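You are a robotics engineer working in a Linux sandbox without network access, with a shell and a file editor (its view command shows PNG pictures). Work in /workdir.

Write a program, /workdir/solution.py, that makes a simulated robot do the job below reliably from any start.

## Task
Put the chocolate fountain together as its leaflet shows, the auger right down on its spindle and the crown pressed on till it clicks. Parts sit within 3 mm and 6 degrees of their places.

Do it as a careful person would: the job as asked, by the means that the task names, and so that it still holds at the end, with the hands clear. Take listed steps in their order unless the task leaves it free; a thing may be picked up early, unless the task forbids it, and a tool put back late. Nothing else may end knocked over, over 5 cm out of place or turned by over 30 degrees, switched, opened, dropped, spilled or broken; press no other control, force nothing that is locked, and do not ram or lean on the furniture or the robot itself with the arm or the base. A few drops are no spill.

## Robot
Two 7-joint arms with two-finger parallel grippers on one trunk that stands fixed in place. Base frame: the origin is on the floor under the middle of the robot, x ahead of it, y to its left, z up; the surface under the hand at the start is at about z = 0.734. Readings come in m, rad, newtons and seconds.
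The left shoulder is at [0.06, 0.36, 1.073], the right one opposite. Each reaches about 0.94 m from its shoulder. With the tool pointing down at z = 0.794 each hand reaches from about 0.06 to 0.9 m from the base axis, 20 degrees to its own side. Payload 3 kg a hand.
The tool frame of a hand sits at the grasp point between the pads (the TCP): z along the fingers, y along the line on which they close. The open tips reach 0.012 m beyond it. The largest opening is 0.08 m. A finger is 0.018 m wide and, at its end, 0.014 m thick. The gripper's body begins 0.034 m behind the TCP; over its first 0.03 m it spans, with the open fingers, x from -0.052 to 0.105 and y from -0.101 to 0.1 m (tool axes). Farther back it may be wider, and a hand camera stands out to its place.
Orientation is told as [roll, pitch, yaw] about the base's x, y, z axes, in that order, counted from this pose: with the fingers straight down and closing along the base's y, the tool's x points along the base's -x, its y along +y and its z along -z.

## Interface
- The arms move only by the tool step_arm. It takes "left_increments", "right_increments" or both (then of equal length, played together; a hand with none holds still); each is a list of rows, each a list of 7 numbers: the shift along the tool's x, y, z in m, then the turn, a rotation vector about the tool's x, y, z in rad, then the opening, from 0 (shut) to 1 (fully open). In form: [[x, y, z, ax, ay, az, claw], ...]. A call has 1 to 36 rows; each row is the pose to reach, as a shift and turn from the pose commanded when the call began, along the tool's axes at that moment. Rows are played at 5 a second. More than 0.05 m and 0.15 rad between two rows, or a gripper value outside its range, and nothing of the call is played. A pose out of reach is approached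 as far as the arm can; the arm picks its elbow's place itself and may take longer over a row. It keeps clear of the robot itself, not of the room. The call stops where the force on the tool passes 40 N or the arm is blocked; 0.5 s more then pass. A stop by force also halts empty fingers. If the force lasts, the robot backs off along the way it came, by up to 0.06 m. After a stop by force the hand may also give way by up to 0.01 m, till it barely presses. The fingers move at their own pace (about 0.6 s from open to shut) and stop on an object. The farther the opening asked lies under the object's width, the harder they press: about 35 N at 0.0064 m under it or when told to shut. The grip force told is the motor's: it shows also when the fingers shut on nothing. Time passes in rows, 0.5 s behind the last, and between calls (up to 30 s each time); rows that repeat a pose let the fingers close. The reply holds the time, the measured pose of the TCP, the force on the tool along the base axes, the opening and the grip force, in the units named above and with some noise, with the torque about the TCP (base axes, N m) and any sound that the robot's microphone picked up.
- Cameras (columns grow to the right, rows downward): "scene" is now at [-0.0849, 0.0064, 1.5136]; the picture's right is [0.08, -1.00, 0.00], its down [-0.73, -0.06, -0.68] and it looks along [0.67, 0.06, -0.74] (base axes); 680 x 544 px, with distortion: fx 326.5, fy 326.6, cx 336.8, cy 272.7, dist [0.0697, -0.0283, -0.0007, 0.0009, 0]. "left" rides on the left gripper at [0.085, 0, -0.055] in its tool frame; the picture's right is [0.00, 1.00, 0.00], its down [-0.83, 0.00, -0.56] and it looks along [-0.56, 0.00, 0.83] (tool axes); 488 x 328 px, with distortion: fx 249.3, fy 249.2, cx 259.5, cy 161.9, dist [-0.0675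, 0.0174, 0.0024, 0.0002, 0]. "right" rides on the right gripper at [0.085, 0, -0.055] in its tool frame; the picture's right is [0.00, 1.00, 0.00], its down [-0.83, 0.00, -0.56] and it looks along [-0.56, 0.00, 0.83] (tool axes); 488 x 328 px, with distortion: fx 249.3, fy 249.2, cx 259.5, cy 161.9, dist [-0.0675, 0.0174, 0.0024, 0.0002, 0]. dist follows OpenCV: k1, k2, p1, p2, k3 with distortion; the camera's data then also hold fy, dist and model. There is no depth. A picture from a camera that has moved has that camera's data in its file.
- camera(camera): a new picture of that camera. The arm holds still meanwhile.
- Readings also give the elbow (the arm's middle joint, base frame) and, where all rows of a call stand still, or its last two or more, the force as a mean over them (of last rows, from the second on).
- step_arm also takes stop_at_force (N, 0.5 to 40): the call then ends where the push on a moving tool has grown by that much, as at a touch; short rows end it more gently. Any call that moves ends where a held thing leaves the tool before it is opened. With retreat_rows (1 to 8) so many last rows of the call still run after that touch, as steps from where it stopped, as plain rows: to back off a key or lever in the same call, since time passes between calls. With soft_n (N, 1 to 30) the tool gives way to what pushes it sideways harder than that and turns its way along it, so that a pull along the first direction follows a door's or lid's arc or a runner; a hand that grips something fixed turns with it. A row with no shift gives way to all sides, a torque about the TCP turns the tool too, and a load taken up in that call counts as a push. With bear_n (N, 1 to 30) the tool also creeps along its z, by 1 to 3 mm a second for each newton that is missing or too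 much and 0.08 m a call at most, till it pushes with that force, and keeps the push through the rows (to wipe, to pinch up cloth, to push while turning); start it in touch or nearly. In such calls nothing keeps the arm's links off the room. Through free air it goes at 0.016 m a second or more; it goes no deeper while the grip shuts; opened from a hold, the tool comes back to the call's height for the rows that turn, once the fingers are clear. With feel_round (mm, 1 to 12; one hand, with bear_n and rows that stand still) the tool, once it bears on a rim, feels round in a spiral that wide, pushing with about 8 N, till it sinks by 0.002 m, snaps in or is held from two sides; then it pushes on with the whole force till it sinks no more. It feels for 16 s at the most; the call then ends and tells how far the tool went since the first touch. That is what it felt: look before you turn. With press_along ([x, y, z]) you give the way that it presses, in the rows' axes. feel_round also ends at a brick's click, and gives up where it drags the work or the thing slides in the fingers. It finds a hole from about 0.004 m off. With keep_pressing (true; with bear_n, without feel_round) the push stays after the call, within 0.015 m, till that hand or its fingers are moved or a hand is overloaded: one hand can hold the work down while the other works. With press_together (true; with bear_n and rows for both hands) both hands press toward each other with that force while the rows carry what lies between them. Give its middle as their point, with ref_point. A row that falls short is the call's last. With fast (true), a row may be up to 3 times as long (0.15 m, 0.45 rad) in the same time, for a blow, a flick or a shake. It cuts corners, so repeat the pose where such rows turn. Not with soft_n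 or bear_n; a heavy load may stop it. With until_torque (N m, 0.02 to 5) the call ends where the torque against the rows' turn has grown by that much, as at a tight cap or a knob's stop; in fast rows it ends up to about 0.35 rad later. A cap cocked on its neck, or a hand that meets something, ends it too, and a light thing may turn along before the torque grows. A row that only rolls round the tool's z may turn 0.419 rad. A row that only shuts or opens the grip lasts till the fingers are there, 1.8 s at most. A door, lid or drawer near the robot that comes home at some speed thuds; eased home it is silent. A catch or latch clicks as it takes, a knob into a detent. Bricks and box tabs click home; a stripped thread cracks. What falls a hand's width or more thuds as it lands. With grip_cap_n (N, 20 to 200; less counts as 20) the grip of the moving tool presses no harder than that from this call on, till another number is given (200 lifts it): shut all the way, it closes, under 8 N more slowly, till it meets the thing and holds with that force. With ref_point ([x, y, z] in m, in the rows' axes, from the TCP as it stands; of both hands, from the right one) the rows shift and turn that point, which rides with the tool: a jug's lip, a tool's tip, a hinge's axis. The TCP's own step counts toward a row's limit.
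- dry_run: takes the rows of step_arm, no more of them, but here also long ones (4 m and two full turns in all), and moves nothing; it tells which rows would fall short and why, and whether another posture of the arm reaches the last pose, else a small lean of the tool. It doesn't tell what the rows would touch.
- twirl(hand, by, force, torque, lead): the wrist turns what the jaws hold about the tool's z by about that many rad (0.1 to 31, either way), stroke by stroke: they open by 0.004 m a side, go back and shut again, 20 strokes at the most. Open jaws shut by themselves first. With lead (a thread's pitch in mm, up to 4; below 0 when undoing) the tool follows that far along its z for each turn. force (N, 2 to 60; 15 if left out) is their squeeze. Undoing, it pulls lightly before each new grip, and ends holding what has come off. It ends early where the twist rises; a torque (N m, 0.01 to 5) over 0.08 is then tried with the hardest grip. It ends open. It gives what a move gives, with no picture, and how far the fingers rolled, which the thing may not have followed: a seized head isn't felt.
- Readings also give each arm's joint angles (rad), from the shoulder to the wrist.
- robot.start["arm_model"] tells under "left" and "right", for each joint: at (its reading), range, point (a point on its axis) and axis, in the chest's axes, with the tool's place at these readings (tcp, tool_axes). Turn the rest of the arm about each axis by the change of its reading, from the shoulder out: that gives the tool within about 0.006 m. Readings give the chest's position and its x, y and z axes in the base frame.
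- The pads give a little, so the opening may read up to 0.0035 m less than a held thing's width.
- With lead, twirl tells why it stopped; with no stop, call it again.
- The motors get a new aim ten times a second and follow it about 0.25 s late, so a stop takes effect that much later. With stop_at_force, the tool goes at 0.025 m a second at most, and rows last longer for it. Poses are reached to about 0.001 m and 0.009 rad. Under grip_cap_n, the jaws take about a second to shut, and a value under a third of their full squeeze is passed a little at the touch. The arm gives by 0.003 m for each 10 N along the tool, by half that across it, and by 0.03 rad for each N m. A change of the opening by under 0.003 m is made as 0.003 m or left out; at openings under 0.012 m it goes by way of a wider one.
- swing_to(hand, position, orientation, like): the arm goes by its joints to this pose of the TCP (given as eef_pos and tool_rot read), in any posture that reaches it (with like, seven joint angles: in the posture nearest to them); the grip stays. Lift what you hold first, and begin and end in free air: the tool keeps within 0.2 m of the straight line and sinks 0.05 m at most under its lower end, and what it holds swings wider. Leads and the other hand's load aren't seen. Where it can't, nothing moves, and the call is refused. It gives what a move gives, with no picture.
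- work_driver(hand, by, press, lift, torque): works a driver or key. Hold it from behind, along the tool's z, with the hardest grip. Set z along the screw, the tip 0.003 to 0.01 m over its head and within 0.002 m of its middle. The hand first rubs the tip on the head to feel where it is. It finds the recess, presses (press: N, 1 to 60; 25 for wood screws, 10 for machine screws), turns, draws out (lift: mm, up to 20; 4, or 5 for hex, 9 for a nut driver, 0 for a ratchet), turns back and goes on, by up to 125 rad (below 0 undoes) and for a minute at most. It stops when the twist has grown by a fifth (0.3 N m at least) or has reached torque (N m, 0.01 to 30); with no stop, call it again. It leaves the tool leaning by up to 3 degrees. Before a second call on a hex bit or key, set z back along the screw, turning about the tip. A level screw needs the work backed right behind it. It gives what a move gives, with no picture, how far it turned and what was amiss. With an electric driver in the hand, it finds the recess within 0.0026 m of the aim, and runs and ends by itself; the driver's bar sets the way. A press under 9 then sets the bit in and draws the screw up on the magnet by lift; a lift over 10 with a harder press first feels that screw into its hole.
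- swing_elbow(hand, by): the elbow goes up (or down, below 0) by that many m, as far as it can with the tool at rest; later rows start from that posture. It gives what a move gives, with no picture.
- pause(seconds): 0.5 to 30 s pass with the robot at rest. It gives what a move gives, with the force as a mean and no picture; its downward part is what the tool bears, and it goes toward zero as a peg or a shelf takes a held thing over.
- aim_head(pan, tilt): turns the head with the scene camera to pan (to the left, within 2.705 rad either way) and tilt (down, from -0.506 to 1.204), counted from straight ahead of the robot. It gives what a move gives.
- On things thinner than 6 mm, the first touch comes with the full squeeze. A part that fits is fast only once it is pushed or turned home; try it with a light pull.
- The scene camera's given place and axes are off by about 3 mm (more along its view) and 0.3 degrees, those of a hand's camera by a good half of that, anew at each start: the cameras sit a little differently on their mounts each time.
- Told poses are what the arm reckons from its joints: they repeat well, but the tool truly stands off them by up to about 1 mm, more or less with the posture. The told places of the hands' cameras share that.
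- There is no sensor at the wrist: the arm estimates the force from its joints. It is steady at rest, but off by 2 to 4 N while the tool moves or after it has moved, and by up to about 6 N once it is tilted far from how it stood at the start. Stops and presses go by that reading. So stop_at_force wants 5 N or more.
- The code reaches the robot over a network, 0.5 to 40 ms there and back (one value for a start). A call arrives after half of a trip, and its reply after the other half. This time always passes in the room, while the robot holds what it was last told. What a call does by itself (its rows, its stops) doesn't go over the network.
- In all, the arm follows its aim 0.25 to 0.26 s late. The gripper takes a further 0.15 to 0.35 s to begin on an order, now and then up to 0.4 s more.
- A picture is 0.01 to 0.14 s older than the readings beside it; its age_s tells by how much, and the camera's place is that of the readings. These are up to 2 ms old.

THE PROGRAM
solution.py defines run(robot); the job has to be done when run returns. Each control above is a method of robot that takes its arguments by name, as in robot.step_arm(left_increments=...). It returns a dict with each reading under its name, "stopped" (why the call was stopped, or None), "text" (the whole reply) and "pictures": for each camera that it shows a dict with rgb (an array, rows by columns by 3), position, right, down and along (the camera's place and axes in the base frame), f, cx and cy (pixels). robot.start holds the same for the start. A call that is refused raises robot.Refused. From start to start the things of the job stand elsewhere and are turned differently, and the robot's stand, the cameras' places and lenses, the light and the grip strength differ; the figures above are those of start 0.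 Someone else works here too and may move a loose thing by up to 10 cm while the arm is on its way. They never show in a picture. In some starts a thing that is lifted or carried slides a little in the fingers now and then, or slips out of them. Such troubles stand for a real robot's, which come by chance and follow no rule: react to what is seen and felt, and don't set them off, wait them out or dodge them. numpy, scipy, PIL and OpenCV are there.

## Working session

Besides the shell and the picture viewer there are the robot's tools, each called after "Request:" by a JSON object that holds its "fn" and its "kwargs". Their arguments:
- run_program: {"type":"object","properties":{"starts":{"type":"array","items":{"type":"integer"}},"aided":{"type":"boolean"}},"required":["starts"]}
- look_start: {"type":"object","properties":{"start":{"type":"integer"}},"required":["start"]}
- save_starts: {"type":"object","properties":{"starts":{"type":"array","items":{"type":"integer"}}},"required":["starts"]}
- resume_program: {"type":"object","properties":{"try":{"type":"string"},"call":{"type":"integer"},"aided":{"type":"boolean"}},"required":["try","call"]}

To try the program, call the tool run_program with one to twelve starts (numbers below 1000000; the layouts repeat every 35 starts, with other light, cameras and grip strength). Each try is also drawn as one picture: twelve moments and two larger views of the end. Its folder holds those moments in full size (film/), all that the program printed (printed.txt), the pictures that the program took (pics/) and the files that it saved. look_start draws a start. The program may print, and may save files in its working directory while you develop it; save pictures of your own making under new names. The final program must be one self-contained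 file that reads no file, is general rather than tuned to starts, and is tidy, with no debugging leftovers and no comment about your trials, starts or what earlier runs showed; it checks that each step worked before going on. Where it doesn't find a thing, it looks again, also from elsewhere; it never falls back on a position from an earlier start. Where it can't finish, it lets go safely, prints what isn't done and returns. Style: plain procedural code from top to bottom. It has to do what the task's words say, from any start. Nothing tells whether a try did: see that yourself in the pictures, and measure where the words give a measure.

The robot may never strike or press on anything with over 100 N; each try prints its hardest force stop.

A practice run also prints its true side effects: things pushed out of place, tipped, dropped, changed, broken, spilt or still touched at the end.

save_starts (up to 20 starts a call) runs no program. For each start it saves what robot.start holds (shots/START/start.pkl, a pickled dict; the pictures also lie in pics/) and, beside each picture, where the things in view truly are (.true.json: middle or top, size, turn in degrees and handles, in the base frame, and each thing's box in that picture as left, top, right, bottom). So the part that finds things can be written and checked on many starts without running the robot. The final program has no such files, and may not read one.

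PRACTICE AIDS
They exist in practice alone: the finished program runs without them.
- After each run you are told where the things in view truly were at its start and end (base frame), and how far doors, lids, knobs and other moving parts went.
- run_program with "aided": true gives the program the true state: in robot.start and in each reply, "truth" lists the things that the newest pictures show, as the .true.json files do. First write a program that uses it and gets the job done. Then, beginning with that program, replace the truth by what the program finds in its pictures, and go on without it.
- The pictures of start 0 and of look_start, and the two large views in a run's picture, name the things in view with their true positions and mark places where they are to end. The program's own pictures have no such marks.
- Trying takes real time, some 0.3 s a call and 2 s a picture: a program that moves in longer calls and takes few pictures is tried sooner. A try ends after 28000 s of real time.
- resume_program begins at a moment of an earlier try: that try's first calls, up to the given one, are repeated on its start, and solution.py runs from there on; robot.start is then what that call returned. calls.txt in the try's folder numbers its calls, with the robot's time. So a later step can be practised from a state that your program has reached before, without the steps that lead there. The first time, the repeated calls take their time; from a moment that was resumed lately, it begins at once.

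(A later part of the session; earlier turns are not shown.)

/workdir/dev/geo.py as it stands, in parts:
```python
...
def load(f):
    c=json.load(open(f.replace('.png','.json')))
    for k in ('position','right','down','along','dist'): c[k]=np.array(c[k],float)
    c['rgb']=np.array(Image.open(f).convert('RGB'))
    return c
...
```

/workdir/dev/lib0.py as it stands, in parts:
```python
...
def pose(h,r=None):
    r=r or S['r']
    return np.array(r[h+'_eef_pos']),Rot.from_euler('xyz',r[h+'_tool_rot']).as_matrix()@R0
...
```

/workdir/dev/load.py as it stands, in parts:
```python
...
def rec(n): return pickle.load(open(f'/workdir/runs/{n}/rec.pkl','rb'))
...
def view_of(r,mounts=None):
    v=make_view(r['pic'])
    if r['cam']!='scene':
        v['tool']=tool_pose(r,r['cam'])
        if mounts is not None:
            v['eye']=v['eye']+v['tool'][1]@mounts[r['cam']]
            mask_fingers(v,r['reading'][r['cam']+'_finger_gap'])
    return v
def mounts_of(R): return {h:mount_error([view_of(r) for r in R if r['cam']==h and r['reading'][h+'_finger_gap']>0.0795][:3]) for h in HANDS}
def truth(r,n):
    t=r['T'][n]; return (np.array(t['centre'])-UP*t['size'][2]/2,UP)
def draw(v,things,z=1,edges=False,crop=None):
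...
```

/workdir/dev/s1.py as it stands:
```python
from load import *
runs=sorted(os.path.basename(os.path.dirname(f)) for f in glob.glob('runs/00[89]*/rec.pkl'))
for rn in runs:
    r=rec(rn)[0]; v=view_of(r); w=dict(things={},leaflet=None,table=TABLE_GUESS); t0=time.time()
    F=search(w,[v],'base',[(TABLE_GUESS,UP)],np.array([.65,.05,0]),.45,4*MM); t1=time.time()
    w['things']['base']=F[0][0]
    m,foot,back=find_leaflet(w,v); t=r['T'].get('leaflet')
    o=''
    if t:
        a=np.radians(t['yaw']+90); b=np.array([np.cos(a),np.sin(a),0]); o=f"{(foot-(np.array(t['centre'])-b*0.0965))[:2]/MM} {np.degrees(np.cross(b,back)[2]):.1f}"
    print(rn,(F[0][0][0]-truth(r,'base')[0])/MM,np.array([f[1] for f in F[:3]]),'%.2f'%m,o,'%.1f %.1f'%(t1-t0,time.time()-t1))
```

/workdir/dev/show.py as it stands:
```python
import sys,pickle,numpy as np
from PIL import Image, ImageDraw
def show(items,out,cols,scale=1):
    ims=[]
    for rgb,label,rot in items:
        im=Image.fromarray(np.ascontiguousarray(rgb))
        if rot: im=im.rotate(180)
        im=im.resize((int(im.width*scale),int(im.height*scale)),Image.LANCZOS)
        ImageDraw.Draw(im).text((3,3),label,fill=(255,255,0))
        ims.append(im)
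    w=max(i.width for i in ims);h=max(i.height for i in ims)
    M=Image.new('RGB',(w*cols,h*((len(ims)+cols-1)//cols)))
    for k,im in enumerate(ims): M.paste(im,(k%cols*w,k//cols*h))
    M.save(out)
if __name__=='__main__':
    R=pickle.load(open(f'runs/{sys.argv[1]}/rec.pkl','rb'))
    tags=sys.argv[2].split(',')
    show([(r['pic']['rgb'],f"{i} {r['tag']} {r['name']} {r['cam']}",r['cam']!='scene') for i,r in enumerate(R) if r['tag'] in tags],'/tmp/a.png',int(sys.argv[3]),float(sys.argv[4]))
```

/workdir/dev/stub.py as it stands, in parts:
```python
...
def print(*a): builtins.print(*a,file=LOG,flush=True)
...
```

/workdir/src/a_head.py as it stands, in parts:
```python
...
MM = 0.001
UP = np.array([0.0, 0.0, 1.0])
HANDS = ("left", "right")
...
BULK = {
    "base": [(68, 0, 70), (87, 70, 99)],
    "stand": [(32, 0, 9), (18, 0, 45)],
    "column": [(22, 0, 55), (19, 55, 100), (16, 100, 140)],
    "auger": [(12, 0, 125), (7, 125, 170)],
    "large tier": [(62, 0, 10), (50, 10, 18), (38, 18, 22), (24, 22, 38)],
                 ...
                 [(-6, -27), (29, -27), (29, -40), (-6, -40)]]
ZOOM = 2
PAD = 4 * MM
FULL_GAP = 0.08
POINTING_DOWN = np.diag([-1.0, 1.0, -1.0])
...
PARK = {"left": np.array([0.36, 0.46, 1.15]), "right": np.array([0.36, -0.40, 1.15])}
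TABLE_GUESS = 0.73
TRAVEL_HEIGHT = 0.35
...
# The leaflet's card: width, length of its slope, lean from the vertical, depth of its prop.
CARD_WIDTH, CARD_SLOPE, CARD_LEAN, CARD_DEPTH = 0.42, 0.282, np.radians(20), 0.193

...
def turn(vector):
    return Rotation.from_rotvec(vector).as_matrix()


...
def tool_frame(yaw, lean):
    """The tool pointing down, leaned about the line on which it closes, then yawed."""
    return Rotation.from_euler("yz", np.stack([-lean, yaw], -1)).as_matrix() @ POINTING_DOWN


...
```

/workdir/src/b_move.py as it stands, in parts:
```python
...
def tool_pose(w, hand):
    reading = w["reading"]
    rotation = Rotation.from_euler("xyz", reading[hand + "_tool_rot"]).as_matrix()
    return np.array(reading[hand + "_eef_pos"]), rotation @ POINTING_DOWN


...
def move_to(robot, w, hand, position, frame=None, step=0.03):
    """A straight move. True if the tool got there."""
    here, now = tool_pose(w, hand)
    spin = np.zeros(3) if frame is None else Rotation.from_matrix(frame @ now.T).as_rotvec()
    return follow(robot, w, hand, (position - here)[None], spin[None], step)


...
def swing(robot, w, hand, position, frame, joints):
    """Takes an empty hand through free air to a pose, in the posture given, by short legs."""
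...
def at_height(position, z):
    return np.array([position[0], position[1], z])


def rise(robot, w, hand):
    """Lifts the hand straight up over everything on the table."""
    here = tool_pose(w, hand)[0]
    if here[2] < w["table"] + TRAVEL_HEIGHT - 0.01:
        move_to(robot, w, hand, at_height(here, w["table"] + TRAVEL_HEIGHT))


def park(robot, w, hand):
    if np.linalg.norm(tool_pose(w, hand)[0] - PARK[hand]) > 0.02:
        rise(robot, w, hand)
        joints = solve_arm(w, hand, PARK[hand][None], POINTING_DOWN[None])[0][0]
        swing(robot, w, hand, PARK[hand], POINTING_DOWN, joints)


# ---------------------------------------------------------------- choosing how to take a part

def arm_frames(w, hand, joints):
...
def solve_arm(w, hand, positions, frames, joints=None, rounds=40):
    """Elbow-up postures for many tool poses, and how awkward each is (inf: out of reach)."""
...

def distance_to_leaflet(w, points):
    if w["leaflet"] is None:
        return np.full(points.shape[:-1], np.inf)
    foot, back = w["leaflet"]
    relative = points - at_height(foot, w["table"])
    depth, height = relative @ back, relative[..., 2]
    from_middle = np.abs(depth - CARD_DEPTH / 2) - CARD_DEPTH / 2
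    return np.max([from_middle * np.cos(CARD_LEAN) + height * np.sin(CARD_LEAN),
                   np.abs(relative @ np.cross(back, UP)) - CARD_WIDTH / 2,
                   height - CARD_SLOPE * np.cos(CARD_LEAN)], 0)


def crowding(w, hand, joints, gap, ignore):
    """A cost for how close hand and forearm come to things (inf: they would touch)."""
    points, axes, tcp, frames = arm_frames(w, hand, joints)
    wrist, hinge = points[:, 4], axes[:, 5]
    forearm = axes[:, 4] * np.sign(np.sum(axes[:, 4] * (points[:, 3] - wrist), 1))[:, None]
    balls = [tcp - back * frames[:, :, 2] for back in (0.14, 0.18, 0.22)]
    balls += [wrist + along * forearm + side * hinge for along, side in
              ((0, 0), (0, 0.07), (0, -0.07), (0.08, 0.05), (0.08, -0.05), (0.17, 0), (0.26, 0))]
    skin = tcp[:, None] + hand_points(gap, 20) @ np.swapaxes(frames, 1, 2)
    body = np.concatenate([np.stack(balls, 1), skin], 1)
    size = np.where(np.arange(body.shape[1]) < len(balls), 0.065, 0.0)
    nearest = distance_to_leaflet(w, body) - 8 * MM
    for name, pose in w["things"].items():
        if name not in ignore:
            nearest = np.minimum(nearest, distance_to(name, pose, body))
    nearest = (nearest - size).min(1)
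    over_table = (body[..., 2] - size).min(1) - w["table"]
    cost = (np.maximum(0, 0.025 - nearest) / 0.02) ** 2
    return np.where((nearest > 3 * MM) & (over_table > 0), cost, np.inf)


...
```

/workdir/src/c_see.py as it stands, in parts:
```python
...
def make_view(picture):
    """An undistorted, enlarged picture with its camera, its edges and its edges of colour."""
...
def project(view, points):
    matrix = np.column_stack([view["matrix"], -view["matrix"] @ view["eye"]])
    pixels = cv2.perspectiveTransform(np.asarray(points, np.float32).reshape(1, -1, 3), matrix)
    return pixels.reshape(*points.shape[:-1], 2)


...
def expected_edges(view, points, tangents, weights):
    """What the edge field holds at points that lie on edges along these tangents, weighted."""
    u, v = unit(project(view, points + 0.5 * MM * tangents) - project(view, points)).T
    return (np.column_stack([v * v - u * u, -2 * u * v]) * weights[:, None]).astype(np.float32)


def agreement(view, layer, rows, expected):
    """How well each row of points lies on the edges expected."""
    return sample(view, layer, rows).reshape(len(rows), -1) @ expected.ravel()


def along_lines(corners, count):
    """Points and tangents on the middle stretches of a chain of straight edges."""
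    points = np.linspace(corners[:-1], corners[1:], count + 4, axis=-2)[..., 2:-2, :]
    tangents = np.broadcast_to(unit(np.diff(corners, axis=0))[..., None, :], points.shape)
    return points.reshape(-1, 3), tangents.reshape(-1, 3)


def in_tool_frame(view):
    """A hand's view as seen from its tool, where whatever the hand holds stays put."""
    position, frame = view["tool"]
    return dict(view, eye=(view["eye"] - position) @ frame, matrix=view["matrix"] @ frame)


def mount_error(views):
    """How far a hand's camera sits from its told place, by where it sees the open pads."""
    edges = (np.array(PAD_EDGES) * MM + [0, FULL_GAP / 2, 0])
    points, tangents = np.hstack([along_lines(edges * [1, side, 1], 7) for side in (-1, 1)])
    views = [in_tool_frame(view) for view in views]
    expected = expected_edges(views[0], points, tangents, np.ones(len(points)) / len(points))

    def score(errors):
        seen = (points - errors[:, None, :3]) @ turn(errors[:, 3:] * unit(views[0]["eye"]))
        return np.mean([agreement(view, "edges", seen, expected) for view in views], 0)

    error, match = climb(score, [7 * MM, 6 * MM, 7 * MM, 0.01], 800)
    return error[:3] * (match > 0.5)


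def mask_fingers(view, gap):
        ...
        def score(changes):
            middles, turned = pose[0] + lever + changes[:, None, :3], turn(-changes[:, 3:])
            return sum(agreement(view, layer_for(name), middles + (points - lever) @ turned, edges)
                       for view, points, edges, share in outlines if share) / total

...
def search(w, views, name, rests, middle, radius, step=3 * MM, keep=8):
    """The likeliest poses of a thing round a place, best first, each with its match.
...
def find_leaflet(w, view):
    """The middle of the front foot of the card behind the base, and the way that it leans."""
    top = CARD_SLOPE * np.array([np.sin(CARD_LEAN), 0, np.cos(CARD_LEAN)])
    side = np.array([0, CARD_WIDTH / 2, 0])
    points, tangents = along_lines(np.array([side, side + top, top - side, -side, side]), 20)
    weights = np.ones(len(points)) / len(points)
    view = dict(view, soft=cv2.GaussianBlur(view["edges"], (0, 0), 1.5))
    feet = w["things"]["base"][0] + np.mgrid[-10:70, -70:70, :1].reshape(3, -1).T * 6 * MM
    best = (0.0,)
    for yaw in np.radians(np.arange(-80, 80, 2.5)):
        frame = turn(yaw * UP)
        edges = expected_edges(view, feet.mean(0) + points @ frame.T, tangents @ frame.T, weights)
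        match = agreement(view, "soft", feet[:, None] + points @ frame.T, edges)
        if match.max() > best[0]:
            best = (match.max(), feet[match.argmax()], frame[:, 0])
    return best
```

```bash
cd /workdir && python3 - <<'EOF'
s=open('src/c_see.py').read()
s=s.replace('''def along_lines(''','''def climb(score, spread, count=400, rounds=9):
    """The parameters within about `spread` of zero that score best, and their score."""
    chance = np.random.default_rng(0)
    spread = np.array(spread, float)
    tried = np.vstack([0 * spread, chance.uniform(-1, 1, (4 * count, len(spread))) * spread])
    for _ in range(rounds):
        scores = score(tried)
        best = tried[np.argsort(-scores)[:count // 16]]
        steps = chance.normal(size=(count, len(best))) @ (best - best.mean(0)) / len(best) ** 0.5
        starts = best[(chance.random(count) ** 2 * len(best)).astype(int)]
        tried = np.vstack([best, starts + steps * chance.random((count, 1))])
    return best[0], float(scores.max())


def along_lines(''')
open('src/c_see.py','w').write(s)
EOF
python3 dev/s1.py
```

```text
008_start0 [ 5.91  1.05 -4.  ] [0.4  0.14 0.14] 0.30  0.3 0.9
008_start1 [-10.86  -2.17  10.  ] [0.37 0.17 0.15] 0.31  0.3 0.8
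008_start2 [ 2.57 -5.02 -1.  ] [0.41 0.14 0.13] 0.32  0.3 0.8
008_start3 [-18.72   1.61   9.  ] [0.42 0.15 0.12] 0.21  0.3 0.8
009_start10 [-0.51 -0.12  5.  ] [0.38 0.17 0.17] 0.30  0.3 0.7
009_start11 [ 8.1   1.17 -8.  ] [0.45 0.16 0.14] 0.31  0.3 0.8
009_start12 [10.31  8.85 -2.  ] [0.3  0.2  0.12] 0.31  0.3 0.7
009_start13 [-9.77  2.48  5.  ] [0.42 0.15 0.14] 0.30 [-8.2   9.23] -5.0 0.3 0.8
009_start2 [ 2.49 -5.04 -1.  ] [0.41 0.13 0.13] 0.32 [ 6.49 -8.  ] -1.0 0.3 0.8
009_start3 [-18.81   1.63   9.  ] [0.42 0.15 0.12] 0.21  0.3 0.8
009_start4 [2.75 1.91 1.  ] [0.38 0.14 0.14] 0.27  0.3 0.8
009_start5 [14.49 -4.   -8.  ] [0.38 0.11 0.1 ] 0.21  0.3 0.8
009_start6 [ 3.6  5.5 -5. ] [0.35 0.34 0.12] 0.25  0.3 0.8
009_start7 [-12.71   1.15   9.  ] [0.4  0.26 0.12] 0.25  0.3 0.7
009_start8 [-15.5    0.36   8.  ] [0.36 0.15 0.13] 0.24 [307.73 226.12] -24.2 0.3 0.8
009_start9 [  6.42  -1.01 -10.  ] [0.4  0.18 0.12] 0.32  0.3 0.8
```

```bash
cd /workdir && cat > dev/s2.py <<'EOF'
from load import *
runs=sorted(os.path.basename(os.path.dirname(f)) for f in glob.glob('runs/009*/rec.pkl')); items=[]
for rn in runs:
    r=rec(rn)[0]; v=view_of(r); w=dict(things={'base':truth(r,'base')},leaflet=None,table=TABLE_GUESS)
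    m,foot,back=find_leaflet(w,v)
    top=CARD_SLOPE*(np.sin(CARD_LEAN)*back+np.cos(CARD_LEAN)*UP); side=np.cross(UP,back)*CARD_WIDTH/2
    im=draw(v,[]); q=project(v,foot+np.array([side,side+top,top-side,-side]))
    cv2.polylines(im,[q.astype(np.int32)],1,(0,255,0))
    c=project(v,w['things']['base'][0][None])[0].astype(int)
    items.append((im[c[1]-290:c[1]+110,c[0]-220:c[0]+260],f'{rn} {m:.2f}',0))
show(items,'/tmp/a.png',4,1)
EOF
python3 dev/s2.py
```

```text
(no output)
```

View /tmp/a.png

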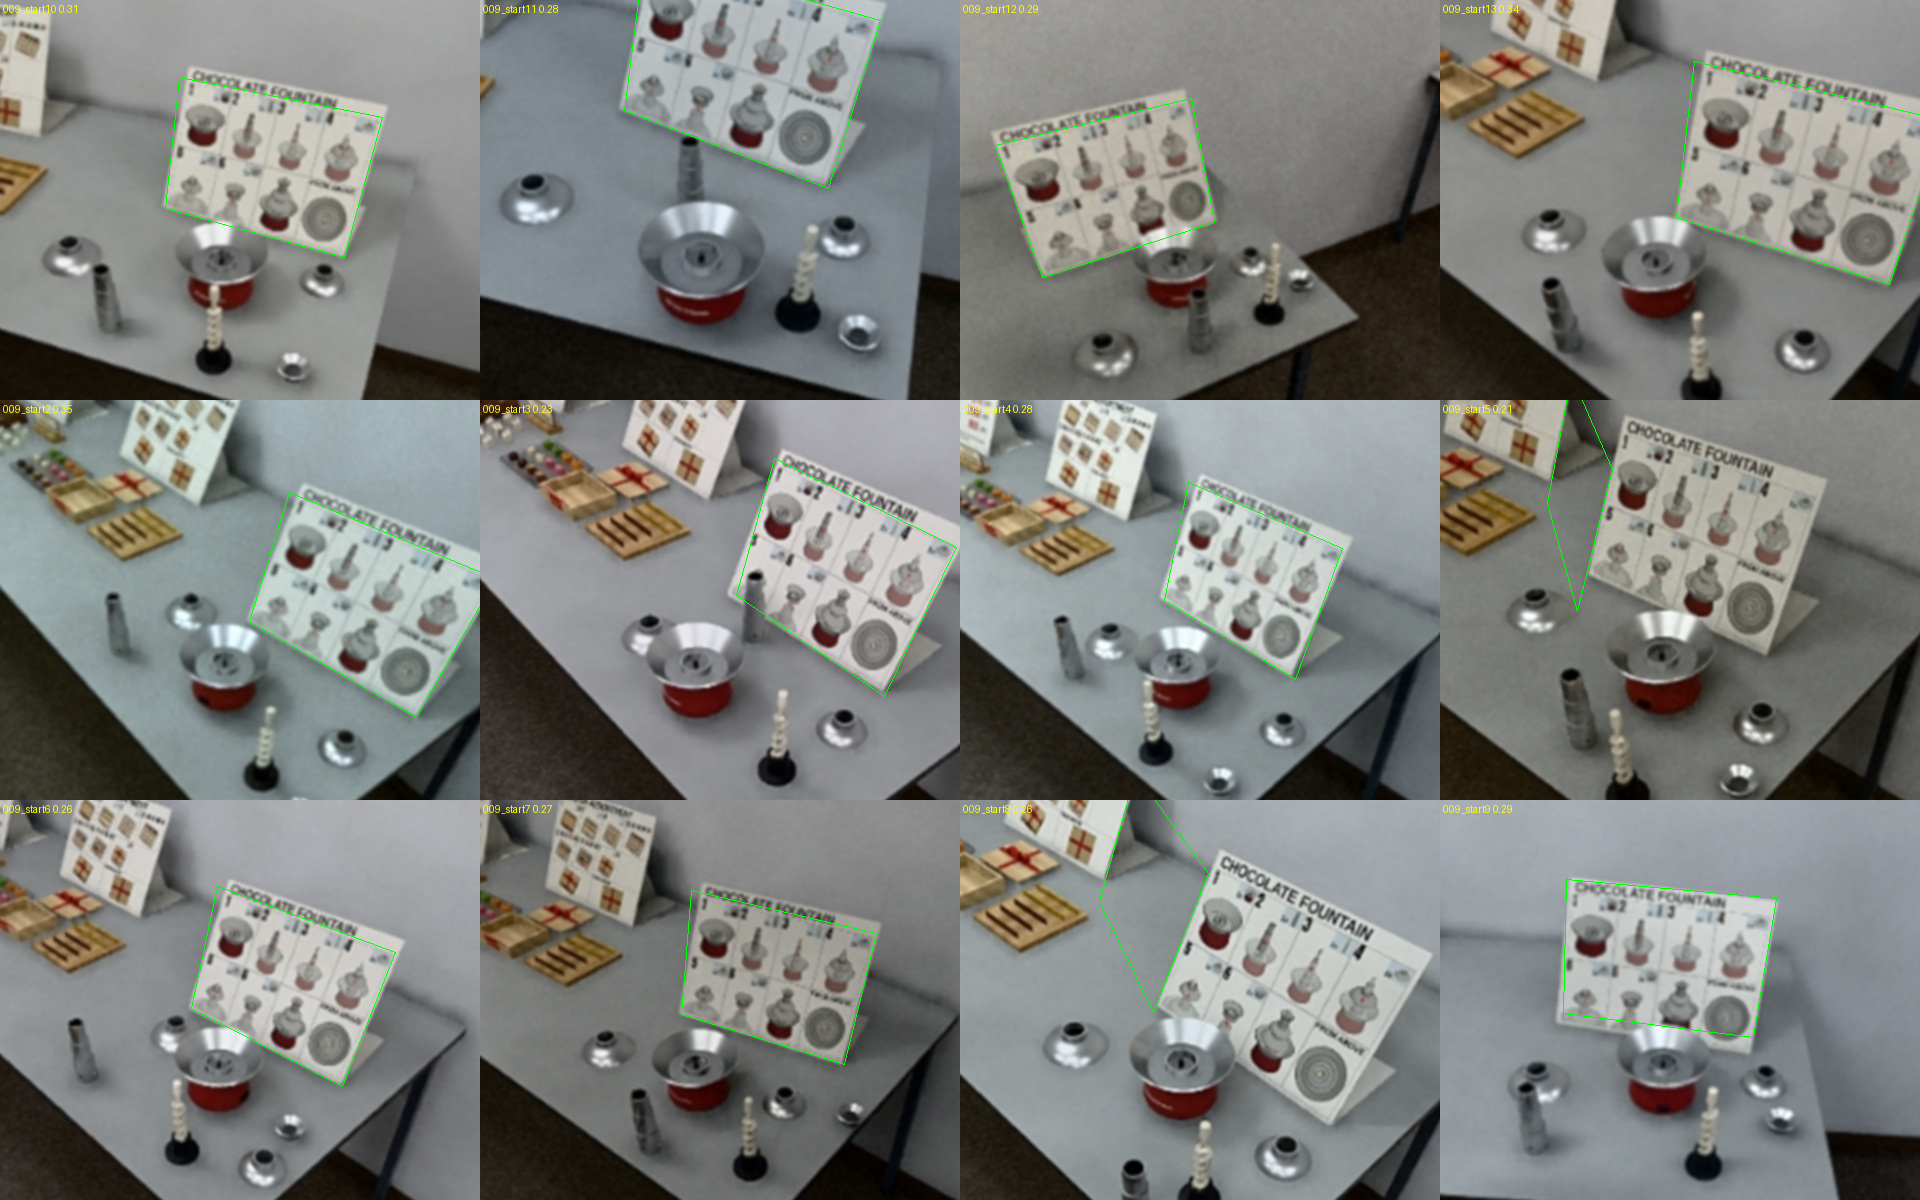

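```bash
cd /workdir && cat > dev/s3.py <<'EOF'
from load import *
runs=sorted(os.path.basename(os.path.dirname(f)) for f in glob.glob('runs/009*/rec.pkl'))
for rn in runs:
    R=rec(rn); v=view_of(R[0]); t=R[-1]['T'].get('leaflet')
    if not t: continue
    a=np.radians(t['yaw']+90); b=np.array([np.cos(a),np.sin(a),0]); f0=at_height(np.array(t['centre'])-b*0.0965,t['foot_top_z'][0])
    def model(x):
        back=turn(x[3]*UP)@b; top=(.297+x[4])*(np.sin(.45+x[5])*back+np.cos(.45+x[5])*UP); side=np.cross(UP,back)*(CARD_WIDTH)/2
        return along_lines(f0+x[0]*b+x[1]*np.cross(UP,b)+x[2]*UP+np.array([side,side+top,top-side,-side,side]),20)
    E=expected_edges(v,*model(np.zeros(6)),np.ones(80)/80)
    x,s=climb(lambda X: agreement(v,'edges',np.array([model(x)[0] for x in X]),E),[.015,.01,0,.02,.01,.08],600)
    print(rn,x/MM,round(s,2),t['size'])
EOF
python3 dev/s3.py
```

```text
009_start10 [12.56  0.08  0.   -1.53  7.29 -2.36] 0.6 [0.42, 0.193, 0.265]
009_start11 [ 4.79  0.57  0.   11.96  7.3  54.83] 0.67 [0.42, 0.193, 0.265]
009_start12 [ 17.09   6.61   0.   -14.43  10.27  -9.62] 0.55 [0.42, 0.193, 0.265]
009_start13 [-0.54  3.26  0.    3.23  4.95 58.75] 0.75 [0.42, 0.193, 0.265]
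009_start2 [ 8.62 -2.57  0.   -9.41  7.49 32.53] 0.67 [0.42, 0.193, 0.265]
009_start3 [-6.36 -1.9   0.   23.73  8.54 64.13] 0.6 [0.42, 0.193, 0.265]
009_start4 [ 6.11  7.3   0.   18.63  7.74 73.54] 0.63 [0.42, 0.193, 0.265]
009_start5 [12.92  1.84  0.    9.66  7.31 59.56] 0.59 [0.42, 0.193, 0.265]
009_start6 [-1.55  4.76  0.   13.13  5.66 71.33] 0.62 [0.42, 0.193, 0.265]
009_start7 [-1.88  3.63  0.   10.31 -1.47 87.42] 0.66 [0.42, 0.193, 0.265]
009_start8 [-1.73  0.8   0.   -4.01  3.82 80.82] 0.58 [0.42, 0.193, 0.265]
009_start9 [-0.71 -1.71  0.   -1.49  6.52 36.34] 0.63 [0.42, 0.193, 0.265]
```

```bash
cd /workdir && python3 - <<'EOF'
s=open('src/a_head.py').read()
s=s.replace("0.42, 0.282, np.radians(20), 0.193","0.42, 0.303, np.radians(30), 0.193")
s=s.replace("ZOOM = 2\n","CAMERA_PLACE = np.array([0.085, 0.0, -0.055])\nCLEAR_SIGHT = np.array([-0.41, 0.0, 0.912])\nZOOM = 2\n")
open('src/a_head.py','w').write(s)
s=open('src/b_move.py').read()
a=s.index('def distance_to_leaflet'); b=s.index('def crowding')
s=s[:a]+'''def distance_to_leaflet(w, points):
    """How far the points are from the leaflet, and from the wall that it stands before."""
    if w["leaflet"] is None:
        return np.full(points.shape[:-1], np.inf)
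    foot, back = w["leaflet"]
    relative = points - at_height(foot, w["table"])
    depth, height = relative @ back, relative[..., 2]
    card = np.max([height * np.sin(CARD_LEAN) - depth * np.cos(CARD_LEAN),
                   np.abs(relative @ np.cross(back, UP)) - CARD_WIDTH / 2,
                   height - CARD_SLOPE * np.cos(CARD_LEAN)], 0)
    return np.minimum(card, CARD_DEPTH - depth)


'''+s[b:]
open('src/b_move.py','w').write(s)
s=open('src/c_see.py').read()
a=s.index('    view = dict(view, soft=cv2.GaussianBlur(view["edges"], (0, 0), 1.5))')
s=s[:a]+'''    view = dict(view, soft=cv2.GaussianBlur(view["edges"], (0, 0), 1.0))
    behind = np.mgrid[20:100, -55:55, :1].reshape(3, -1).T * 4 * MM
    peaks = []
    for frame in turn(np.outer(np.radians(np.arange(-75, 75, 1.5)), UP)):
        feet, corners = w["things"]["base"][0] + behind @ frame.T, points @ frame.T
        edges = expected_edges(view, feet.mean(0) + corners, tangents @ frame.T, weights)
        match = agreement(view, "soft", feet[:, None] + corners, edges)
        peaks.append((match.max(), (feet[match.argmax()], frame[:, 0])))
    return max(peaks, key=lambda peak: peak[0])
'''
open('src/c_see.py','w').write(s)
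EOF
cat > src/d_look.py <<'EOF'


# ---------------------------------------------------------------- looking for things

def look(robot, w, camera):
    """A new view. The first few of each hand, while it is wide open, calibrate its camera."""
    view = make_view(robot.camera(camera=camera)["pictures"][camera])
    if camera in HANDS:
        gap = w["reading"][camera + "_finger_gap"]
        view["tool"] = tool_pose(w, camera)
        if gap > FULL_GAP - 0.3 * MM and len(w["pad views"][camera]) < 3:
            w["pad views"][camera].append(in_tool_frame(view))
            w["mount"][camera] = mount_error(w["pad views"][camera])
        view["eye"] = view["eye"] + view["tool"][1] @ w["mount"][camera]
        mask_fingers(view, gap)
    return view


def make_room_for(robot, w, hand):
    return park(robot, w, HANDS[hand == "left"]) and rise(robot, w, hand)


def look_down_at(robot, w, target, distance, earlier):
    """A hand's view of a place from above, from elsewhere than the earlier ones; in a list."""
    yaws, leans = np.meshgrid(np.radians(np.arange(0, 360, 20)), np.radians([-20, -10, 0, 10, 20]))
    frames = tool_frame(yaws.ravel(), leans.ravel())
    sight = frames @ CLEAR_SIGHT
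    places = target - distance * sight - frames @ CAMERA_PLACE
    places[:, 2] = np.maximum(places[:, 2], w["table"] + TRAVEL_HEIGHT)
    cost = 4 * sight[:, 2]
    for view in earlier:
        apart = np.linalg.norm(places + frames @ CAMERA_PLACE - view["eye"], axis=1)
        cost = cost + 10 * np.maximum(0, 0.2 - apart)
    choices = []
    for hand in HANDS:
        joints, awkward = solve_arm(w, hand, places, frames)
        effort = 0.1 * np.abs(joints - w["reading"][hand + "_joint angles"]).sum(1)
        total = cost + awkward + effort + crowding(w, hand, joints, FULL_GAP, [])
        choices.append((total.min(), hand, total.argmin(), joints[total.argmin()]))
    total, hand, best, joints = min(choices)
    if np.isfinite(total) and make_room_for(robot, w, hand):
        if swing(robot, w, hand, places[best], frames[best], joints):
            return [look(robot, w, hand)]
    return []
EOF
python3 - <<'EOF'
s=open('/workdir/src/c_see.py').read()
s=s.replace("    views = [in_tool_frame(view) for view in views]\n","")
open('/workdir/src/c_see.py','w').write(s)
s=open('/workdir/dev/load.py').read()
s=s.replace("mount_error([view_of(r) for r in R if r['cam']==h and r['reading'][h+'_finger_gap']>0.0795][:3]) for h in HANDS}","mount_error([in_tool_frame(view_of(r)) for r in [r for r in R if r['cam']==h and r['reading'][h+'_finger_gap']>0.0795][:3]]) for h in HANDS if any(r['cam']==h for r in R)}")
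open('/workdir/dev/load.py','w').write(s)
s=open('/workdir/src/b_move.py').read()
a=s.index('def rise('); b=s.index('# ---------------------------------------------------------------- choosing')
s=s[:a]+'''def rise(robot, w, hand):
    """Lifts the hand straight up over everything on the table. True if it is up there."""
    here, height = tool_pose(w, hand)[0], w["table"] + TRAVEL_HEIGHT
    if here[2] < height - 0.01:
        move_to(robot, w, hand, at_height(here, height))
    return tool_pose(w, hand)[0][2] > height - 0.03


def park(robot, w, hand):
    if np.linalg.norm(tool_pose(w, hand)[0] - PARK[hand]) < 0.02:
        return True
    joints = solve_arm(w, hand, PARK[hand][None], POINTING_DOWN[None])[0][0]
    return rise(robot, w, hand) and swing(robot, w, hand, PARK[hand], POINTING_DOWN, joints)


'''+s[b:]
open('/workdir/src/b_move.py','w').write(s)
EOF
cat > dev/wrap.py <<'EOF'


# ---- development only
import pickle, sys as _sys, traceback as _tb, zlib
TN={'base':'fountain base','stand':'auger stand','column':'fountain column','auger':'fountain auger','large tier':'large fountain tier','small tier':'small fountain tier','crown':'fountain crown','leaflet':'fountain leaflet'}
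np.set_printoptions(precision=2,suppress=True,linewidth=200)
_LOG=open('log.txt','w'); _REC=[]; _T={}
def log(*a): print(*a,file=_LOG,flush=True)
class Spy:
    def __init__(s,robot):
        s.r=robot; s.start=robot.start; s.Refused=robot.Refused; s.reading=robot.start; s.upd(robot.start)
    def upd(s,r):
        T={t['name']:t for t in r.get('truth',[])}
        _T.update({n:T[t] for n,t in TN.items() if t in T}); s.fresh=[n for n in TN if TN[n] in T]
    def __getattr__(s,k):
        def call(**kw):
            st=[f for f in _tb.extract_stack()[:-1] if f.name not in('run','wrapped','<listcomp>','play','follow','look')]
            try: r=getattr(s.r,k)(**kw)
            except s.Refused as e: log('    REFUSED',k,st[-1].name,str(e)[:200]); raise
            if k=='camera':
                s.upd(r); c=kw['camera']; _T['fresh']=s.fresh
                _REC.append(dict(tag=st[-1].name,name=_T.get('part'),cam=c,pic=r['pictures'][c],reading={a:b for a,b in s.reading.items() if a not in('pictures','truth','arm_model','text')},T=dict(_T),fresh=s.fresh))
                log(f'   pic {len(_REC)-1} {c} {st[-1].name}')
            elif 'time' in r:
                s.reading=r
                if r['stopped'] or r.get('heard'): log('    STOP',st[-2].name,st[-1].name,str(r['stopped'])[:60],r.get('heard',''),r['left_force'],r['right_force'])
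            return r
        return call
def _trace(n,fmt):
    f=globals()[n]
    def wrapped(*a,**k):
        r=f(*a,**k); o=fmt(r,*a,**k)
        if o: log(o)
        return r
    globals()[n]=wrapped
def _err(name,pose):
    t=_T.get(name); c=pose[0]+pose[1]*BULK[name][-1][2]*MM/2; tilt=np.degrees(np.arccos(np.clip(pose[1][2],-1,1)))
    return f"tilt {tilt:.1f} "+(f"err {(c-t['centre'])/MM} true tilt {t['tilt']}{'' if name in _T['fresh'] else ' (stale)'}" if t else f"at {c/MM}")
_run=run
def run(robot):
    try: _run(Spy(robot))
    except Exception: log(_tb.format_exc()); raise
    finally: pickle.dump(_REC,open('rec.pkl','wb'))
EOF
cat > dev/stub2.py <<'EOF'


def run(robot):
    s=robot.start
    w={"reading":s,"heard":"","opening":dict(left=1.,right=1.),"arms":s['arm_model'],"chest":np.array(s['chest position']),"things":{},"leaflet":None,"table":TABLE_GUESS,"pad views":dict(left=[],right=[]),"mount":{h:np.zeros(3) for h in HANDS}}
    for h in HANDS: park(robot,w,h)
    V=[look(robot,w,'scene')]
    w['things']['base']=search(w,V,'base',[(TABLE_GUESS,UP)],np.array([.65,.05,0]),.45,4*MM)[0][0]
    m,w['leaflet']=find_leaflet(w,V[0]); side=np.cross(UP,w['leaflet'][1])
    for o in (.19,0,-.19): V+=look_down_at(robot,w,w['things']['base'][0]+o*side,0.5,V)
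    log(m,len(V))
EOF
cat src/*.py dev/stub2.py dev/wrap.py > solution.py; df -h . | tail -1
```

```text
/dev/vda        252G  2.6G   79G   4% /
```

Request:
{"fn": "run_program", "kwargs": {"starts": [49,50,51,52,53,54,55,56,57,58,59,47], "aided": true}}

```text
start 49: the program ran to its end; ended at 16 s after 11 calls; force stops 0; side effects: none; picture: runs/010_start49/film.png
truly, at the start (base frame, m): fountain base middle [0.647, 0.121, 0.77], turned 100.0 degrees; fountain column middle [0.452, 0.022, 0.791], turned -119.0 degrees; fountain auger middle [0.454, -0.084, 0.814], turned -98.0 degrees; large fountain tier middle [0.619, 0.355, 0.74], turned -172.0 degrees; small fountain tier middle [0.662, -0.09, 0.739], turned 139.0 degrees; fountain crown middle [0.491, -0.194, 0.732], turned 90.0 degrees; auger stand middle [0.454, -0.084, 0.744], turned -98.0 degrees
truly, at the end (base frame, m): fountain base middle [0.647, 0.121, 0.77], turned 100.0 degrees; fountain column middle [0.452, 0.022, 0.791], turned -119.0 degrees; fountain auger middle [0.454, -0.084, 0.814], turned -98.0 degrees; large fountain tier middle [0.619, 0.355, 0.74], turned -172.0 degrees; small fountain tier middle [0.662, -0.09, 0.739], turned 139.0 degrees; fountain crown middle [0.491, -0.194, 0.732], turned 90.0 degrees; auger stand middle [0.454, -0.084, 0.744], turned -98.0 degrees

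start 50: the program ran to its end; ended at 15 s after 11 calls; force stops 0; side effects: none; picture: runs/010_start50/film.png
truly, at the start (base frame, m): fountain base middle [0.612, 0.175, 0.781], turned -39.0 degrees; fountain column middle [0.782, 0.081, 0.802], turned 156.0 degrees; fountain auger middle [0.505, 0.048, 0.825], turned -106.0 degrees; large fountain tier middle [0.834, 0.292, 0.751], turned 33.0 degrees; small fountain tier middle [0.692, -0.057, 0.749], turned -162.0 degrees; fountain crown middle [0.575, -0.013, 0.743], turned 30.0 degrees; auger stand middle [0.505, 0.048, 0.755], turned -106.0 degrees; fountain leaflet middle [0.916, -0.084, 0.865], turned -131.0 degrees
truly, at the end (base frame, m): fountain base middle [0.612, 0.175, 0.781], turned -39.0 degrees; fountain column middle [0.782, 0.081, 0.802], turned 156.0 degrees; fountain auger middle [0.505, 0.048, 0.825], turned -106.0 degrees; large fountain tier middle [0.834, 0.292, 0.751], turned 33.0 degrees; small fountain tier middle [0.692, -0.057, 0.749], turned -162.0 degrees; fountain crown middle [0.575, -0.013, 0.743], turned 30.0 degrees; auger stand middle [0.505, 0.048, 0.755], turned -106.0 degrees

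start 51: the program ran to its end; ended at 20 s after 13 calls; force stops 0; side effects: none; picture: runs/010_start51/film.png
truly, at the start (base frame, m): fountain base middle [0.681, -0.107, 0.778], turned -60.0 degrees; fountain column middle [0.713, 0.11, 0.799], turned 132.0 degrees; fountain auger middle [0.472, -0.153, 0.822], turned -170.0 degrees; large fountain tier middle [0.866, -0.036, 0.748], turned -44.0 degrees; small fountain tier middle [0.549, -0.285, 0.746], turned 26.0 degrees; fountain crown middle [0.33, -0.122, 0.74], turned 139.0 degrees; auger stand middle [0.472, -0.153, 0.752], turned -170.0 degrees; fountain leaflet middle [0.789, -0.352, 0.862], turned -149.0 degrees
truly, at the end (base frame, m): fountain base middle [0.681, -0.107, 0.778], turned -60.0 degrees; fountain column middle [0.713, 0.11, 0.799], turned 132.0 degrees; fountain auger middle [0.472, -0.153, 0.822], turned -170.0 degrees; large fountain tier middle [0.866, -0.036, 0.748], turned -44.0 degrees; small fountain tier middle [0.549, -0.285, 0.746], turned 26.0 degrees; fountain crown middle [0.33, -0.122, 0.74], turned 139.0 degrees; auger stand middle [0.472, -0.153, 0.752], turned -170.0 degrees

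start 52: the program ran to its end; ended at 13 s after 10 calls; force stops 0; side effects: none; picture: runs/010_start52/film.png
truly, at the start (base frame, m): fountain base middle [0.63, 0.113, 0.771], turned 116.0 degrees; fountain column middle [0.732, 0.284, 0.792], turned -175.0 degrees; fountain auger middle [0.547, -0.04, 0.815], turned -129.0 degrees; large fountain tier middle [0.882, 0.219, 0.741], turned -104.0 degrees; small fountain tier middle [0.69, -0.141, 0.739], turned 60.0 degrees; fountain crown middle [0.499, -0.111, 0.733], turned 37.0 degrees; auger stand middle [0.547, -0.04, 0.745], turned -129.0 degrees; fountain leaflet middle [0.906, -0.205, 0.855], turned -125.0 degrees
truly, at the end (base frame, m): fountain base middle [0.63, 0.113, 0.771], turned 116.0 degrees; fountain column middle [0.732, 0.284, 0.792], turned -175.0 degrees; fountain auger middle [0.547, -0.04, 0.815], turned -129.0 degrees; large fountain tier middle [0.882, 0.219, 0.741], turned -104.0 degrees; small fountain tier middle [0.69, -0.141, 0.739], turned 60.0 degrees; fountain crown middle [0.499, -0.111, 0.733], turned 37.0 degrees; auger stand middle [0.547, -0.04, 0.745], turned -129.0 degrees

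start 53: the program ran to its end; ended at 13 s after 10 calls; force stops 0; side effects: none; picture: runs/010_start53/film.png
truly, at the start (base frame, m): fountain base middle [0.703, 0.084, 0.781], turned -131.0 degrees; fountain column middle [0.635, 0.23, 0.802], turned -167.0 degrees; fountain auger middle [0.494, 0.1, 0.825], turned -130.0 degrees; large fountain tier middle [0.815, 0.332, 0.751], turned 9.0 degrees; small fountain tier middle [0.696, -0.111, 0.749], turned -34.0 degrees; fountain crown middle [0.576, -0.171, 0.743], turned -22.0 degrees; auger stand middle [0.494, 0.1, 0.754], turned -130.0 degrees; fountain leaflet middle [0.909, -0.141, 0.865], turned -123.0 degrees
truly, at the end (base frame, m): fountain base middle [0.703, 0.084, 0.781], turned -131.0 degrees; fountain column middle [0.635, 0.23, 0.802], turned -167.0 degrees; fountain auger middle [0.494, 0.1, 0.825], turned -130.0 degrees; large fountain tier middle [0.815, 0.332, 0.751], turned 9.0 degrees; small fountain tier middle [0.696, -0.111, 0.749], turned -34.0 degrees; fountain crown middle [0.576, -0.171, 0.743], turned -22.0 degrees; auger stand middle [0.494, 0.1, 0.754], turned -130.0 degrees

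start 54: the program ran to its end; ended at 14 s after 10 calls; force stops 0; side effects: none; picture: runs/010_start54/film.png
truly, at the start (base frame, m): fountain base middle [0.66, 0.119, 0.776], turned -108.0 degrees; fountain column middle [0.529, 0.172, 0.797], turned -76.0 degrees; fountain auger middle [0.542, -0.015, 0.82], turned -111.0 degrees; large fountain tier middle [0.686, 0.325, 0.746], turned 107.0 degrees; small fountain tier middle [0.614, -0.147, 0.744], turned 49.0 degrees; fountain crown middle [0.502, -0.099, 0.738], turned -142.0 degrees; auger stand middle [0.542, -0.015, 0.749], turned -111.0 degrees; fountain leaflet middle [0.918, 0.096, 0.859], turned -99.0 degrees
truly, at the end (base frame, m): fountain base middle [0.66, 0.119, 0.776], turned -108.0 degrees; fountain column middle [0.529, 0.172, 0.797], turned -76.0 degrees; fountain auger middle [0.542, -0.015, 0.82], turned -111.0 degrees; large fountain tier middle [0.686, 0.325, 0.746], turned 107.0 degrees; small fountain tier middle [0.614, -0.147, 0.744], turned 49.0 degrees; fountain crown middle [0.502, -0.099, 0.738], turned -142.0 degrees; auger stand middle [0.542, -0.015, 0.749], turned -111.0 degrees

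start 55: the program ran to its end; ended at 17 s after 12 calls; force stops 0; side effects: none; picture: runs/010_start55/film.png
truly, at the start (base frame, m): fountain base middle [0.665, 0.037, 0.788], turned -169.0 degrees; fountain column middle [0.69, 0.246, 0.809], turned 113.0 degrees; fountain auger middle [0.475, -0.045, 0.832], turned -94.0 degrees; large fountain tier middle [0.856, 0.157, 0.758], turned -25.0 degrees; small fountain tier middle [0.563, -0.137, 0.756], turned -12.0 degrees; fountain crown middle [0.504, -0.237, 0.75], turned 63.0 degrees; fountain leaflet middle [0.877, -0.16, 0.872], turned -132.0 degrees; auger stand middle [0.475, -0.045, 0.762], turned -94.0 degrees
truly, at the end (base frame, m): fountain base middle [0.665, 0.037, 0.788], turned -169.0 degrees; fountain column middle [0.69, 0.246, 0.809], turned 113.0 degrees; fountain auger middle [0.475, -0.045, 0.832], turned -94.0 degrees; large fountain tier middle [0.856, 0.157, 0.758], turned -25.0 degrees; small fountain tier middle [0.563, -0.137, 0.756], turned -12.0 degrees; fountain crown middle [0.504, -0.237, 0.75], turned 63.0 degrees; auger stand middle [0.475, -0.045, 0.762], turned -94.0 degrees

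start 56: the program ran to its end; ended at 18 s after 12 calls; force stops 0; side effects: none; picture: runs/010_start56/film.png
truly, at the start (base frame, m): fountain base middle [0.652, 0.079, 0.781], turned 68.0 degrees; fountain column middle [0.576, 0.293, 0.802], turned 139.0 degrees; fountain auger middle [0.415, 0.092, 0.825], turned -134.0 degrees; large fountain tier middle [0.729, 0.337, 0.751], turned -147.0 degrees; small fountain tier middle [0.582, -0.112, 0.749], turned -22.0 degrees; fountain crown middle [0.499, -0.017, 0.743], turned -175.0 degrees; fountain leaflet middle [0.841, -0.113, 0.865], turned -124.0 degrees; auger stand middle [0.415, 0.092, 0.755], turned -134.0 degrees
truly, at the end (base frame, m): fountain base middle [0.652, 0.079, 0.781], turned 68.0 degrees; fountain column middle [0.576, 0.293, 0.802], turned 139.0 degrees; fountain auger middle [0.415, 0.092, 0.825], turned -134.0 degrees; large fountain tier middle [0.729, 0.337, 0.751], turned -147.0 degrees; small fountain tier middle [0.582, -0.112, 0.749], turned -22.0 degrees; fountain crown middle [0.499, -0.017, 0.743], turned -175.0 degrees; fountain leaflet middle [0.841, -0.113, 0.865], turned -124.0 degrees

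start 57: the program ran to its end; ended at 15 s after 11 calls; force stops 0; side effects: none; picture: runs/010_start57/film.png
truly, at the start (base frame, m): fountain base middle [0.68, 0.144, 0.783], turned -136.0 degrees; fountain column middle [0.604, 0.014, 0.804], turned -146.0 degrees; fountain auger middle [0.486, 0.077, 0.827], turned -137.0 degrees; large fountain tier middle [0.797, 0.353, 0.753], turned 158.0 degrees; small fountain tier middle [0.584, -0.104, 0.751], turned 54.0 degrees; fountain crown middle [0.472, -0.04, 0.745], turned -148.0 degrees; auger stand middle [0.486, 0.077, 0.756], turned -137.0 degrees; fountain leaflet middle [0.855, -0.046, 0.866], turned -117.0 degrees
truly, at the end (base frame, m): fountain base middle [0.68, 0.144, 0.783], turned -136.0 degrees; fountain column middle [0.604, 0.014, 0.804], turned -146.0 degrees; fountain auger middle [0.486, 0.077, 0.827], turned -137.0 degrees; large fountain tier middle [0.797, 0.353, 0.753], turned 158.0 degrees; small fountain tier middle [0.584, -0.104, 0.751], turned 54.0 degrees; fountain crown middle [0.472, -0.04, 0.745], turned -148.0 degrees; fountain leaflet middle [0.855, -0.046, 0.866], turned -117.0 degrees; auger stand middle [0.486, 0.077, 0.756], turned -137.0 degrees

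start 58: the program ran to its end; ended at 18 s after 12 calls; force stops 0; side effects: none; picture: runs/010_start58/film.png
truly, at the start (base frame, m): fountain base middle [0.709, 0.026, 0.774], turned 138.0 degrees; fountain column middle [0.605, 0.119, 0.795], turned -111.0 degrees; fountain auger middle [0.471, 0.033, 0.818], turned -141.0 degrees; large fountain tier middle [0.903, 0.176, 0.744], turned -126.0 degrees; small fountain tier middle [0.579, -0.176, 0.743], turned -133.0 degrees; fountain crown middle [0.548, -0.061, 0.736], turned 113.0 degrees; auger stand middle [0.471, 0.033, 0.748], turned -141.0 degrees; fountain leaflet middle [0.896, -0.156, 0.858], turned -147.0 degrees
truly, at the end (base frame, m): fountain base middle [0.709, 0.026, 0.774], turned 138.0 degrees; fountain column middle [0.605, 0.119, 0.795], turned -111.0 degrees; fountain auger middle [0.471, 0.033, 0.818], turned -141.0 degrees; large fountain tier middle [0.903, 0.176, 0.744], turned -126.0 degrees; small fountain tier middle [0.579, -0.176, 0.743], turned -133.0 degrees; fountain crown middle [0.548, -0.061, 0.736], turned 113.0 degrees; auger stand middle [0.471, 0.033, 0.748], turned -141.0 degrees

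start 59: the program ran to its end; ended at 16 s after 11 calls; force stops 0; side effects: none; picture: runs/010_start59/film.png
truly, at the start (base frame, m): fountain base middle [0.686, 0.015, 0.784], turned -131.0 degrees; fountain column middle [0.541, 0.114, 0.805], turned -23.0 degrees; fountain auger middle [0.521, -0.043, 0.828], turned -171.0 degrees; large fountain tier middle [0.828, 0.151, 0.754], turned 147.0 degrees; small fountain tier middle [0.565, -0.204, 0.752], turned 51.0 degrees; fountain crown middle [0.445, -0.11, 0.746], turned 18.0 degrees; fountain leaflet middle [0.819, -0.246, 0.867], turned -138.0 degrees; auger stand middle [0.521, -0.043, 0.757], turned -171.0 degrees
truly, at the end (base frame, m): fountain base middle [0.686, 0.015, 0.784], turned -131.0 degrees; fountain column middle [0.541, 0.114, 0.805], turned -23.0 degrees; fountain auger middle [0.521, -0.043, 0.828], turned -171.0 degrees; large fountain tier middle [0.828, 0.151, 0.754], turned 147.0 degrees; small fountain tier middle [0.565, -0.204, 0.752], turned 51.0 degrees; fountain crown middle [0.445, -0.11, 0.746], turned 18.0 degrees; auger stand middle [0.521, -0.043, 0.757], turned -171.0 degrees

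start 47: the program ran to its end; ended at 21 s after 14 calls; force stops 0; side effects: none; picture: runs/010_start47/film.png
truly, at the start (base frame, m): fountain base middle [0.746, 0.112, 0.781], turned -63.0 degrees; fountain column middle [0.586, 0.054, 0.802], turned 45.0 degrees; fountain auger middle [0.675, -0.079, 0.825], turned -88.0 degrees; large fountain tier middle [0.562, 0.231, 0.751], turned 43.0 degrees; small fountain tier middle [0.828, -0.042, 0.749], turned 37.0 degrees; fountain crown middle [0.761, -0.146, 0.743], turned 169.0 degrees; auger stand middle [0.675, -0.079, 0.754], turned -88.0 degrees
truly, at the end (base frame, m): fountain base middle [0.746, 0.112, 0.781], turned -63.0 degrees; fountain column middle [0.586, 0.054, 0.802], turned 45.0 degrees; fountain auger middle [0.675, -0.079, 0.825], turned -88.0 degrees; large fountain tier middle [0.562, 0.231, 0.751], turned 43.0 degrees; small fountain tier middle [0.828, -0.042, 0.749], turned 37.0 degrees; fountain crown middle [0.761, -0.146, 0.743], turned 169.0 degrees; auger stand middle [0.675, -0.079, 0.754], turned -88.0 degrees
```

```bash
cd /workdir && cat runs/010*/log.txt | grep -v pic; cat > dev/s4.py <<'EOF'
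from load import *
runs=sorted(os.path.basename(os.path.dirname(f)) for f in glob.glob('runs/010*/rec.pkl')); items=[]
for rn in runs:
    R=rec(rn); M=mounts_of(R); V=[view_of(r,M) for r in R]; r=R[-1]; t0=time.time()
    w=dict(things={},leaflet=None,table=TABLE_GUESS)
    b=search(w,V[:1],'base',[(TABLE_GUESS,UP)],np.array([.65,.05,0]),.45,4*MM)[0][0]
    b,m=search(w,V[1:],'base',[(z,UP) for z in TABLE_GUESS+np.arange(-24,25,4)*MM],b[0],.03,2*MM)[0]
    b,m=fit(V[1:],'base',b,{},(2,2,5))
    w['things']['base']=b; w['table']=b[0][2]
    ml,w['leaflet']=find_leaflet(w,V[0])
    o=f"{rn[4:]} base {(b[0]-truth(r,'base')[0])/MM} {m:.2f} L{ml:.2f}|"
    for n in ('stand','large tier','small tier','column','crown'):
        F=search(w,V,n,[(w['table'],UP)],b[0],.42)
        w['things'][n]=F[0][0]
        e=np.linalg.norm((F[0][0][0]-truth(r,n)[0])[:2])/MM
        second=max([m for p,m in F if np.linalg.norm(p[0]-F[0][0][0])>.02])
        o+=f" {n[:5]} e{e:.1f} {F[0][1]:.2f}/{second:.2f}"
    print(o,'%.1fs'%(time.time()-t0))
    if len(items)<12: items+=[(draw(v,list(w['things'].items()),z=.66),rn,1) for v in V[1:]]
show(items,'/tmp/a.png',3,1)
EOF
python3 dev/s4.py
```

```text
0.43458486 4
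0.42841923 4
0.4316414 4
0.50435627 4
0.3913107 4
0.41963384 4
0.46668464 4
0.36949116 4
0.42270347 4
0.34816635 4
0.5121817 4
0.4246034 4
start47 base [-0.92 -1.24 -3.46] 0.40 L0.42| stand e3.1 0.43/0.27 large e2.9 0.48/0.15 small e2.5 0.35/0.17 colum e2.8 0.33/0.14 crown e2.4 0.32/0.10 6.0s
start49 base [-0.92  0.04  0.98] 0.50 L0.31| stand e1.0 0.36/0.26 large e0.4 0.45/0.14 small e1.1 0.38/0.14 colum e0.8 0.36/0.13 crown e0.7 0.35/0.12 6.1s
start50 base [-0.41 -0.21  0.88] 0.53 L0.40| stand e0.3 0.44/0.21 large e0.8 0.43/0.13 small e0.4 0.40/0.12 colum e0.2 0.38/0.11 crown e0.5 0.37/0.10 6.2s
start51 base [-0.09 -1.67 -2.32] 0.50 L0.43| stand e1.5 0.32/0.22 large e1.5 0.34/0.17 small e2.7 0.39/0.09 colum e3.0 0.24/0.14 crown e3.3 0.20/0.18 5.6s
start52 base [-0.76  0.46 -0.13] 0.51 L0.49| stand e0.9 0.38/0.19 large e0.6 0.34/0.12 small e1.1 0.36/0.11 colum e0.6 0.36/0.12 crown e0.7 0.32/0.09 5.7s
start53 base [-0.5   0.27  0.16] 0.49 L0.45| stand e0.8 0.38/0.28 large e0.6 0.44/0.13 small e0.5 0.40/0.11 colum e0.4 0.33/0.12 crown e0.4 0.36/0.12 5.8s
start54 base [-1.52 -0.45 -2.65] 0.51 L0.40| stand e2.5 0.39/0.26 large e1.7 0.44/0.15 small e2.6 0.40/0.13 colum e2.4 0.33/0.14 crown e2.9 0.30/0.14 5.7s
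start55 base [-1.34 -1.14  0.53] 0.52 L0.42| stand e0.9 0.43/0.30 large e0.8 0.44/0.18 small e1.5 0.40/0.15 colum e0.4 0.34/0.15 crown e1.8 0.30/0.17 5.7s
start56 base [-0.85  0.12  0.14] 0.51 L0.46| stand e0.8 0.41/0.29 large e1.1 0.49/0.14 small e0.1 0.42/0.13 colum e1.3 0.32/0.15 crown e0.3 0.35/0.13 6.0s
start57 base [ 0.2  -0.14 -0.9 ] 0.55 L0.35| stand e0.3 0.38/0.25 large e1.0 0.46/0.13 small e0.8 0.33/0.14 colum e0.5 0.30/0.17 crown e0.8 0.26/0.13 5.2s
start58 base [0.84 0.98 1.63] 0.45 L0.50| stand e2.3 0.46/0.26 large e2.6 0.41/0.17 small e1.5 0.42/0.15 colum e0.6 0.35/0.13 crown e2.7 0.35/0.18 5.1s
start59 base [ 1.1   1.67 -0.18] 0.53 L0.46| stand e2.1 0.45/0.29 large e2.3 0.53/0.18 small e2.6 0.48/0.15 colum e1.8 0.30/0.12 crown e1.7 0.33/0.16 5.2s
```

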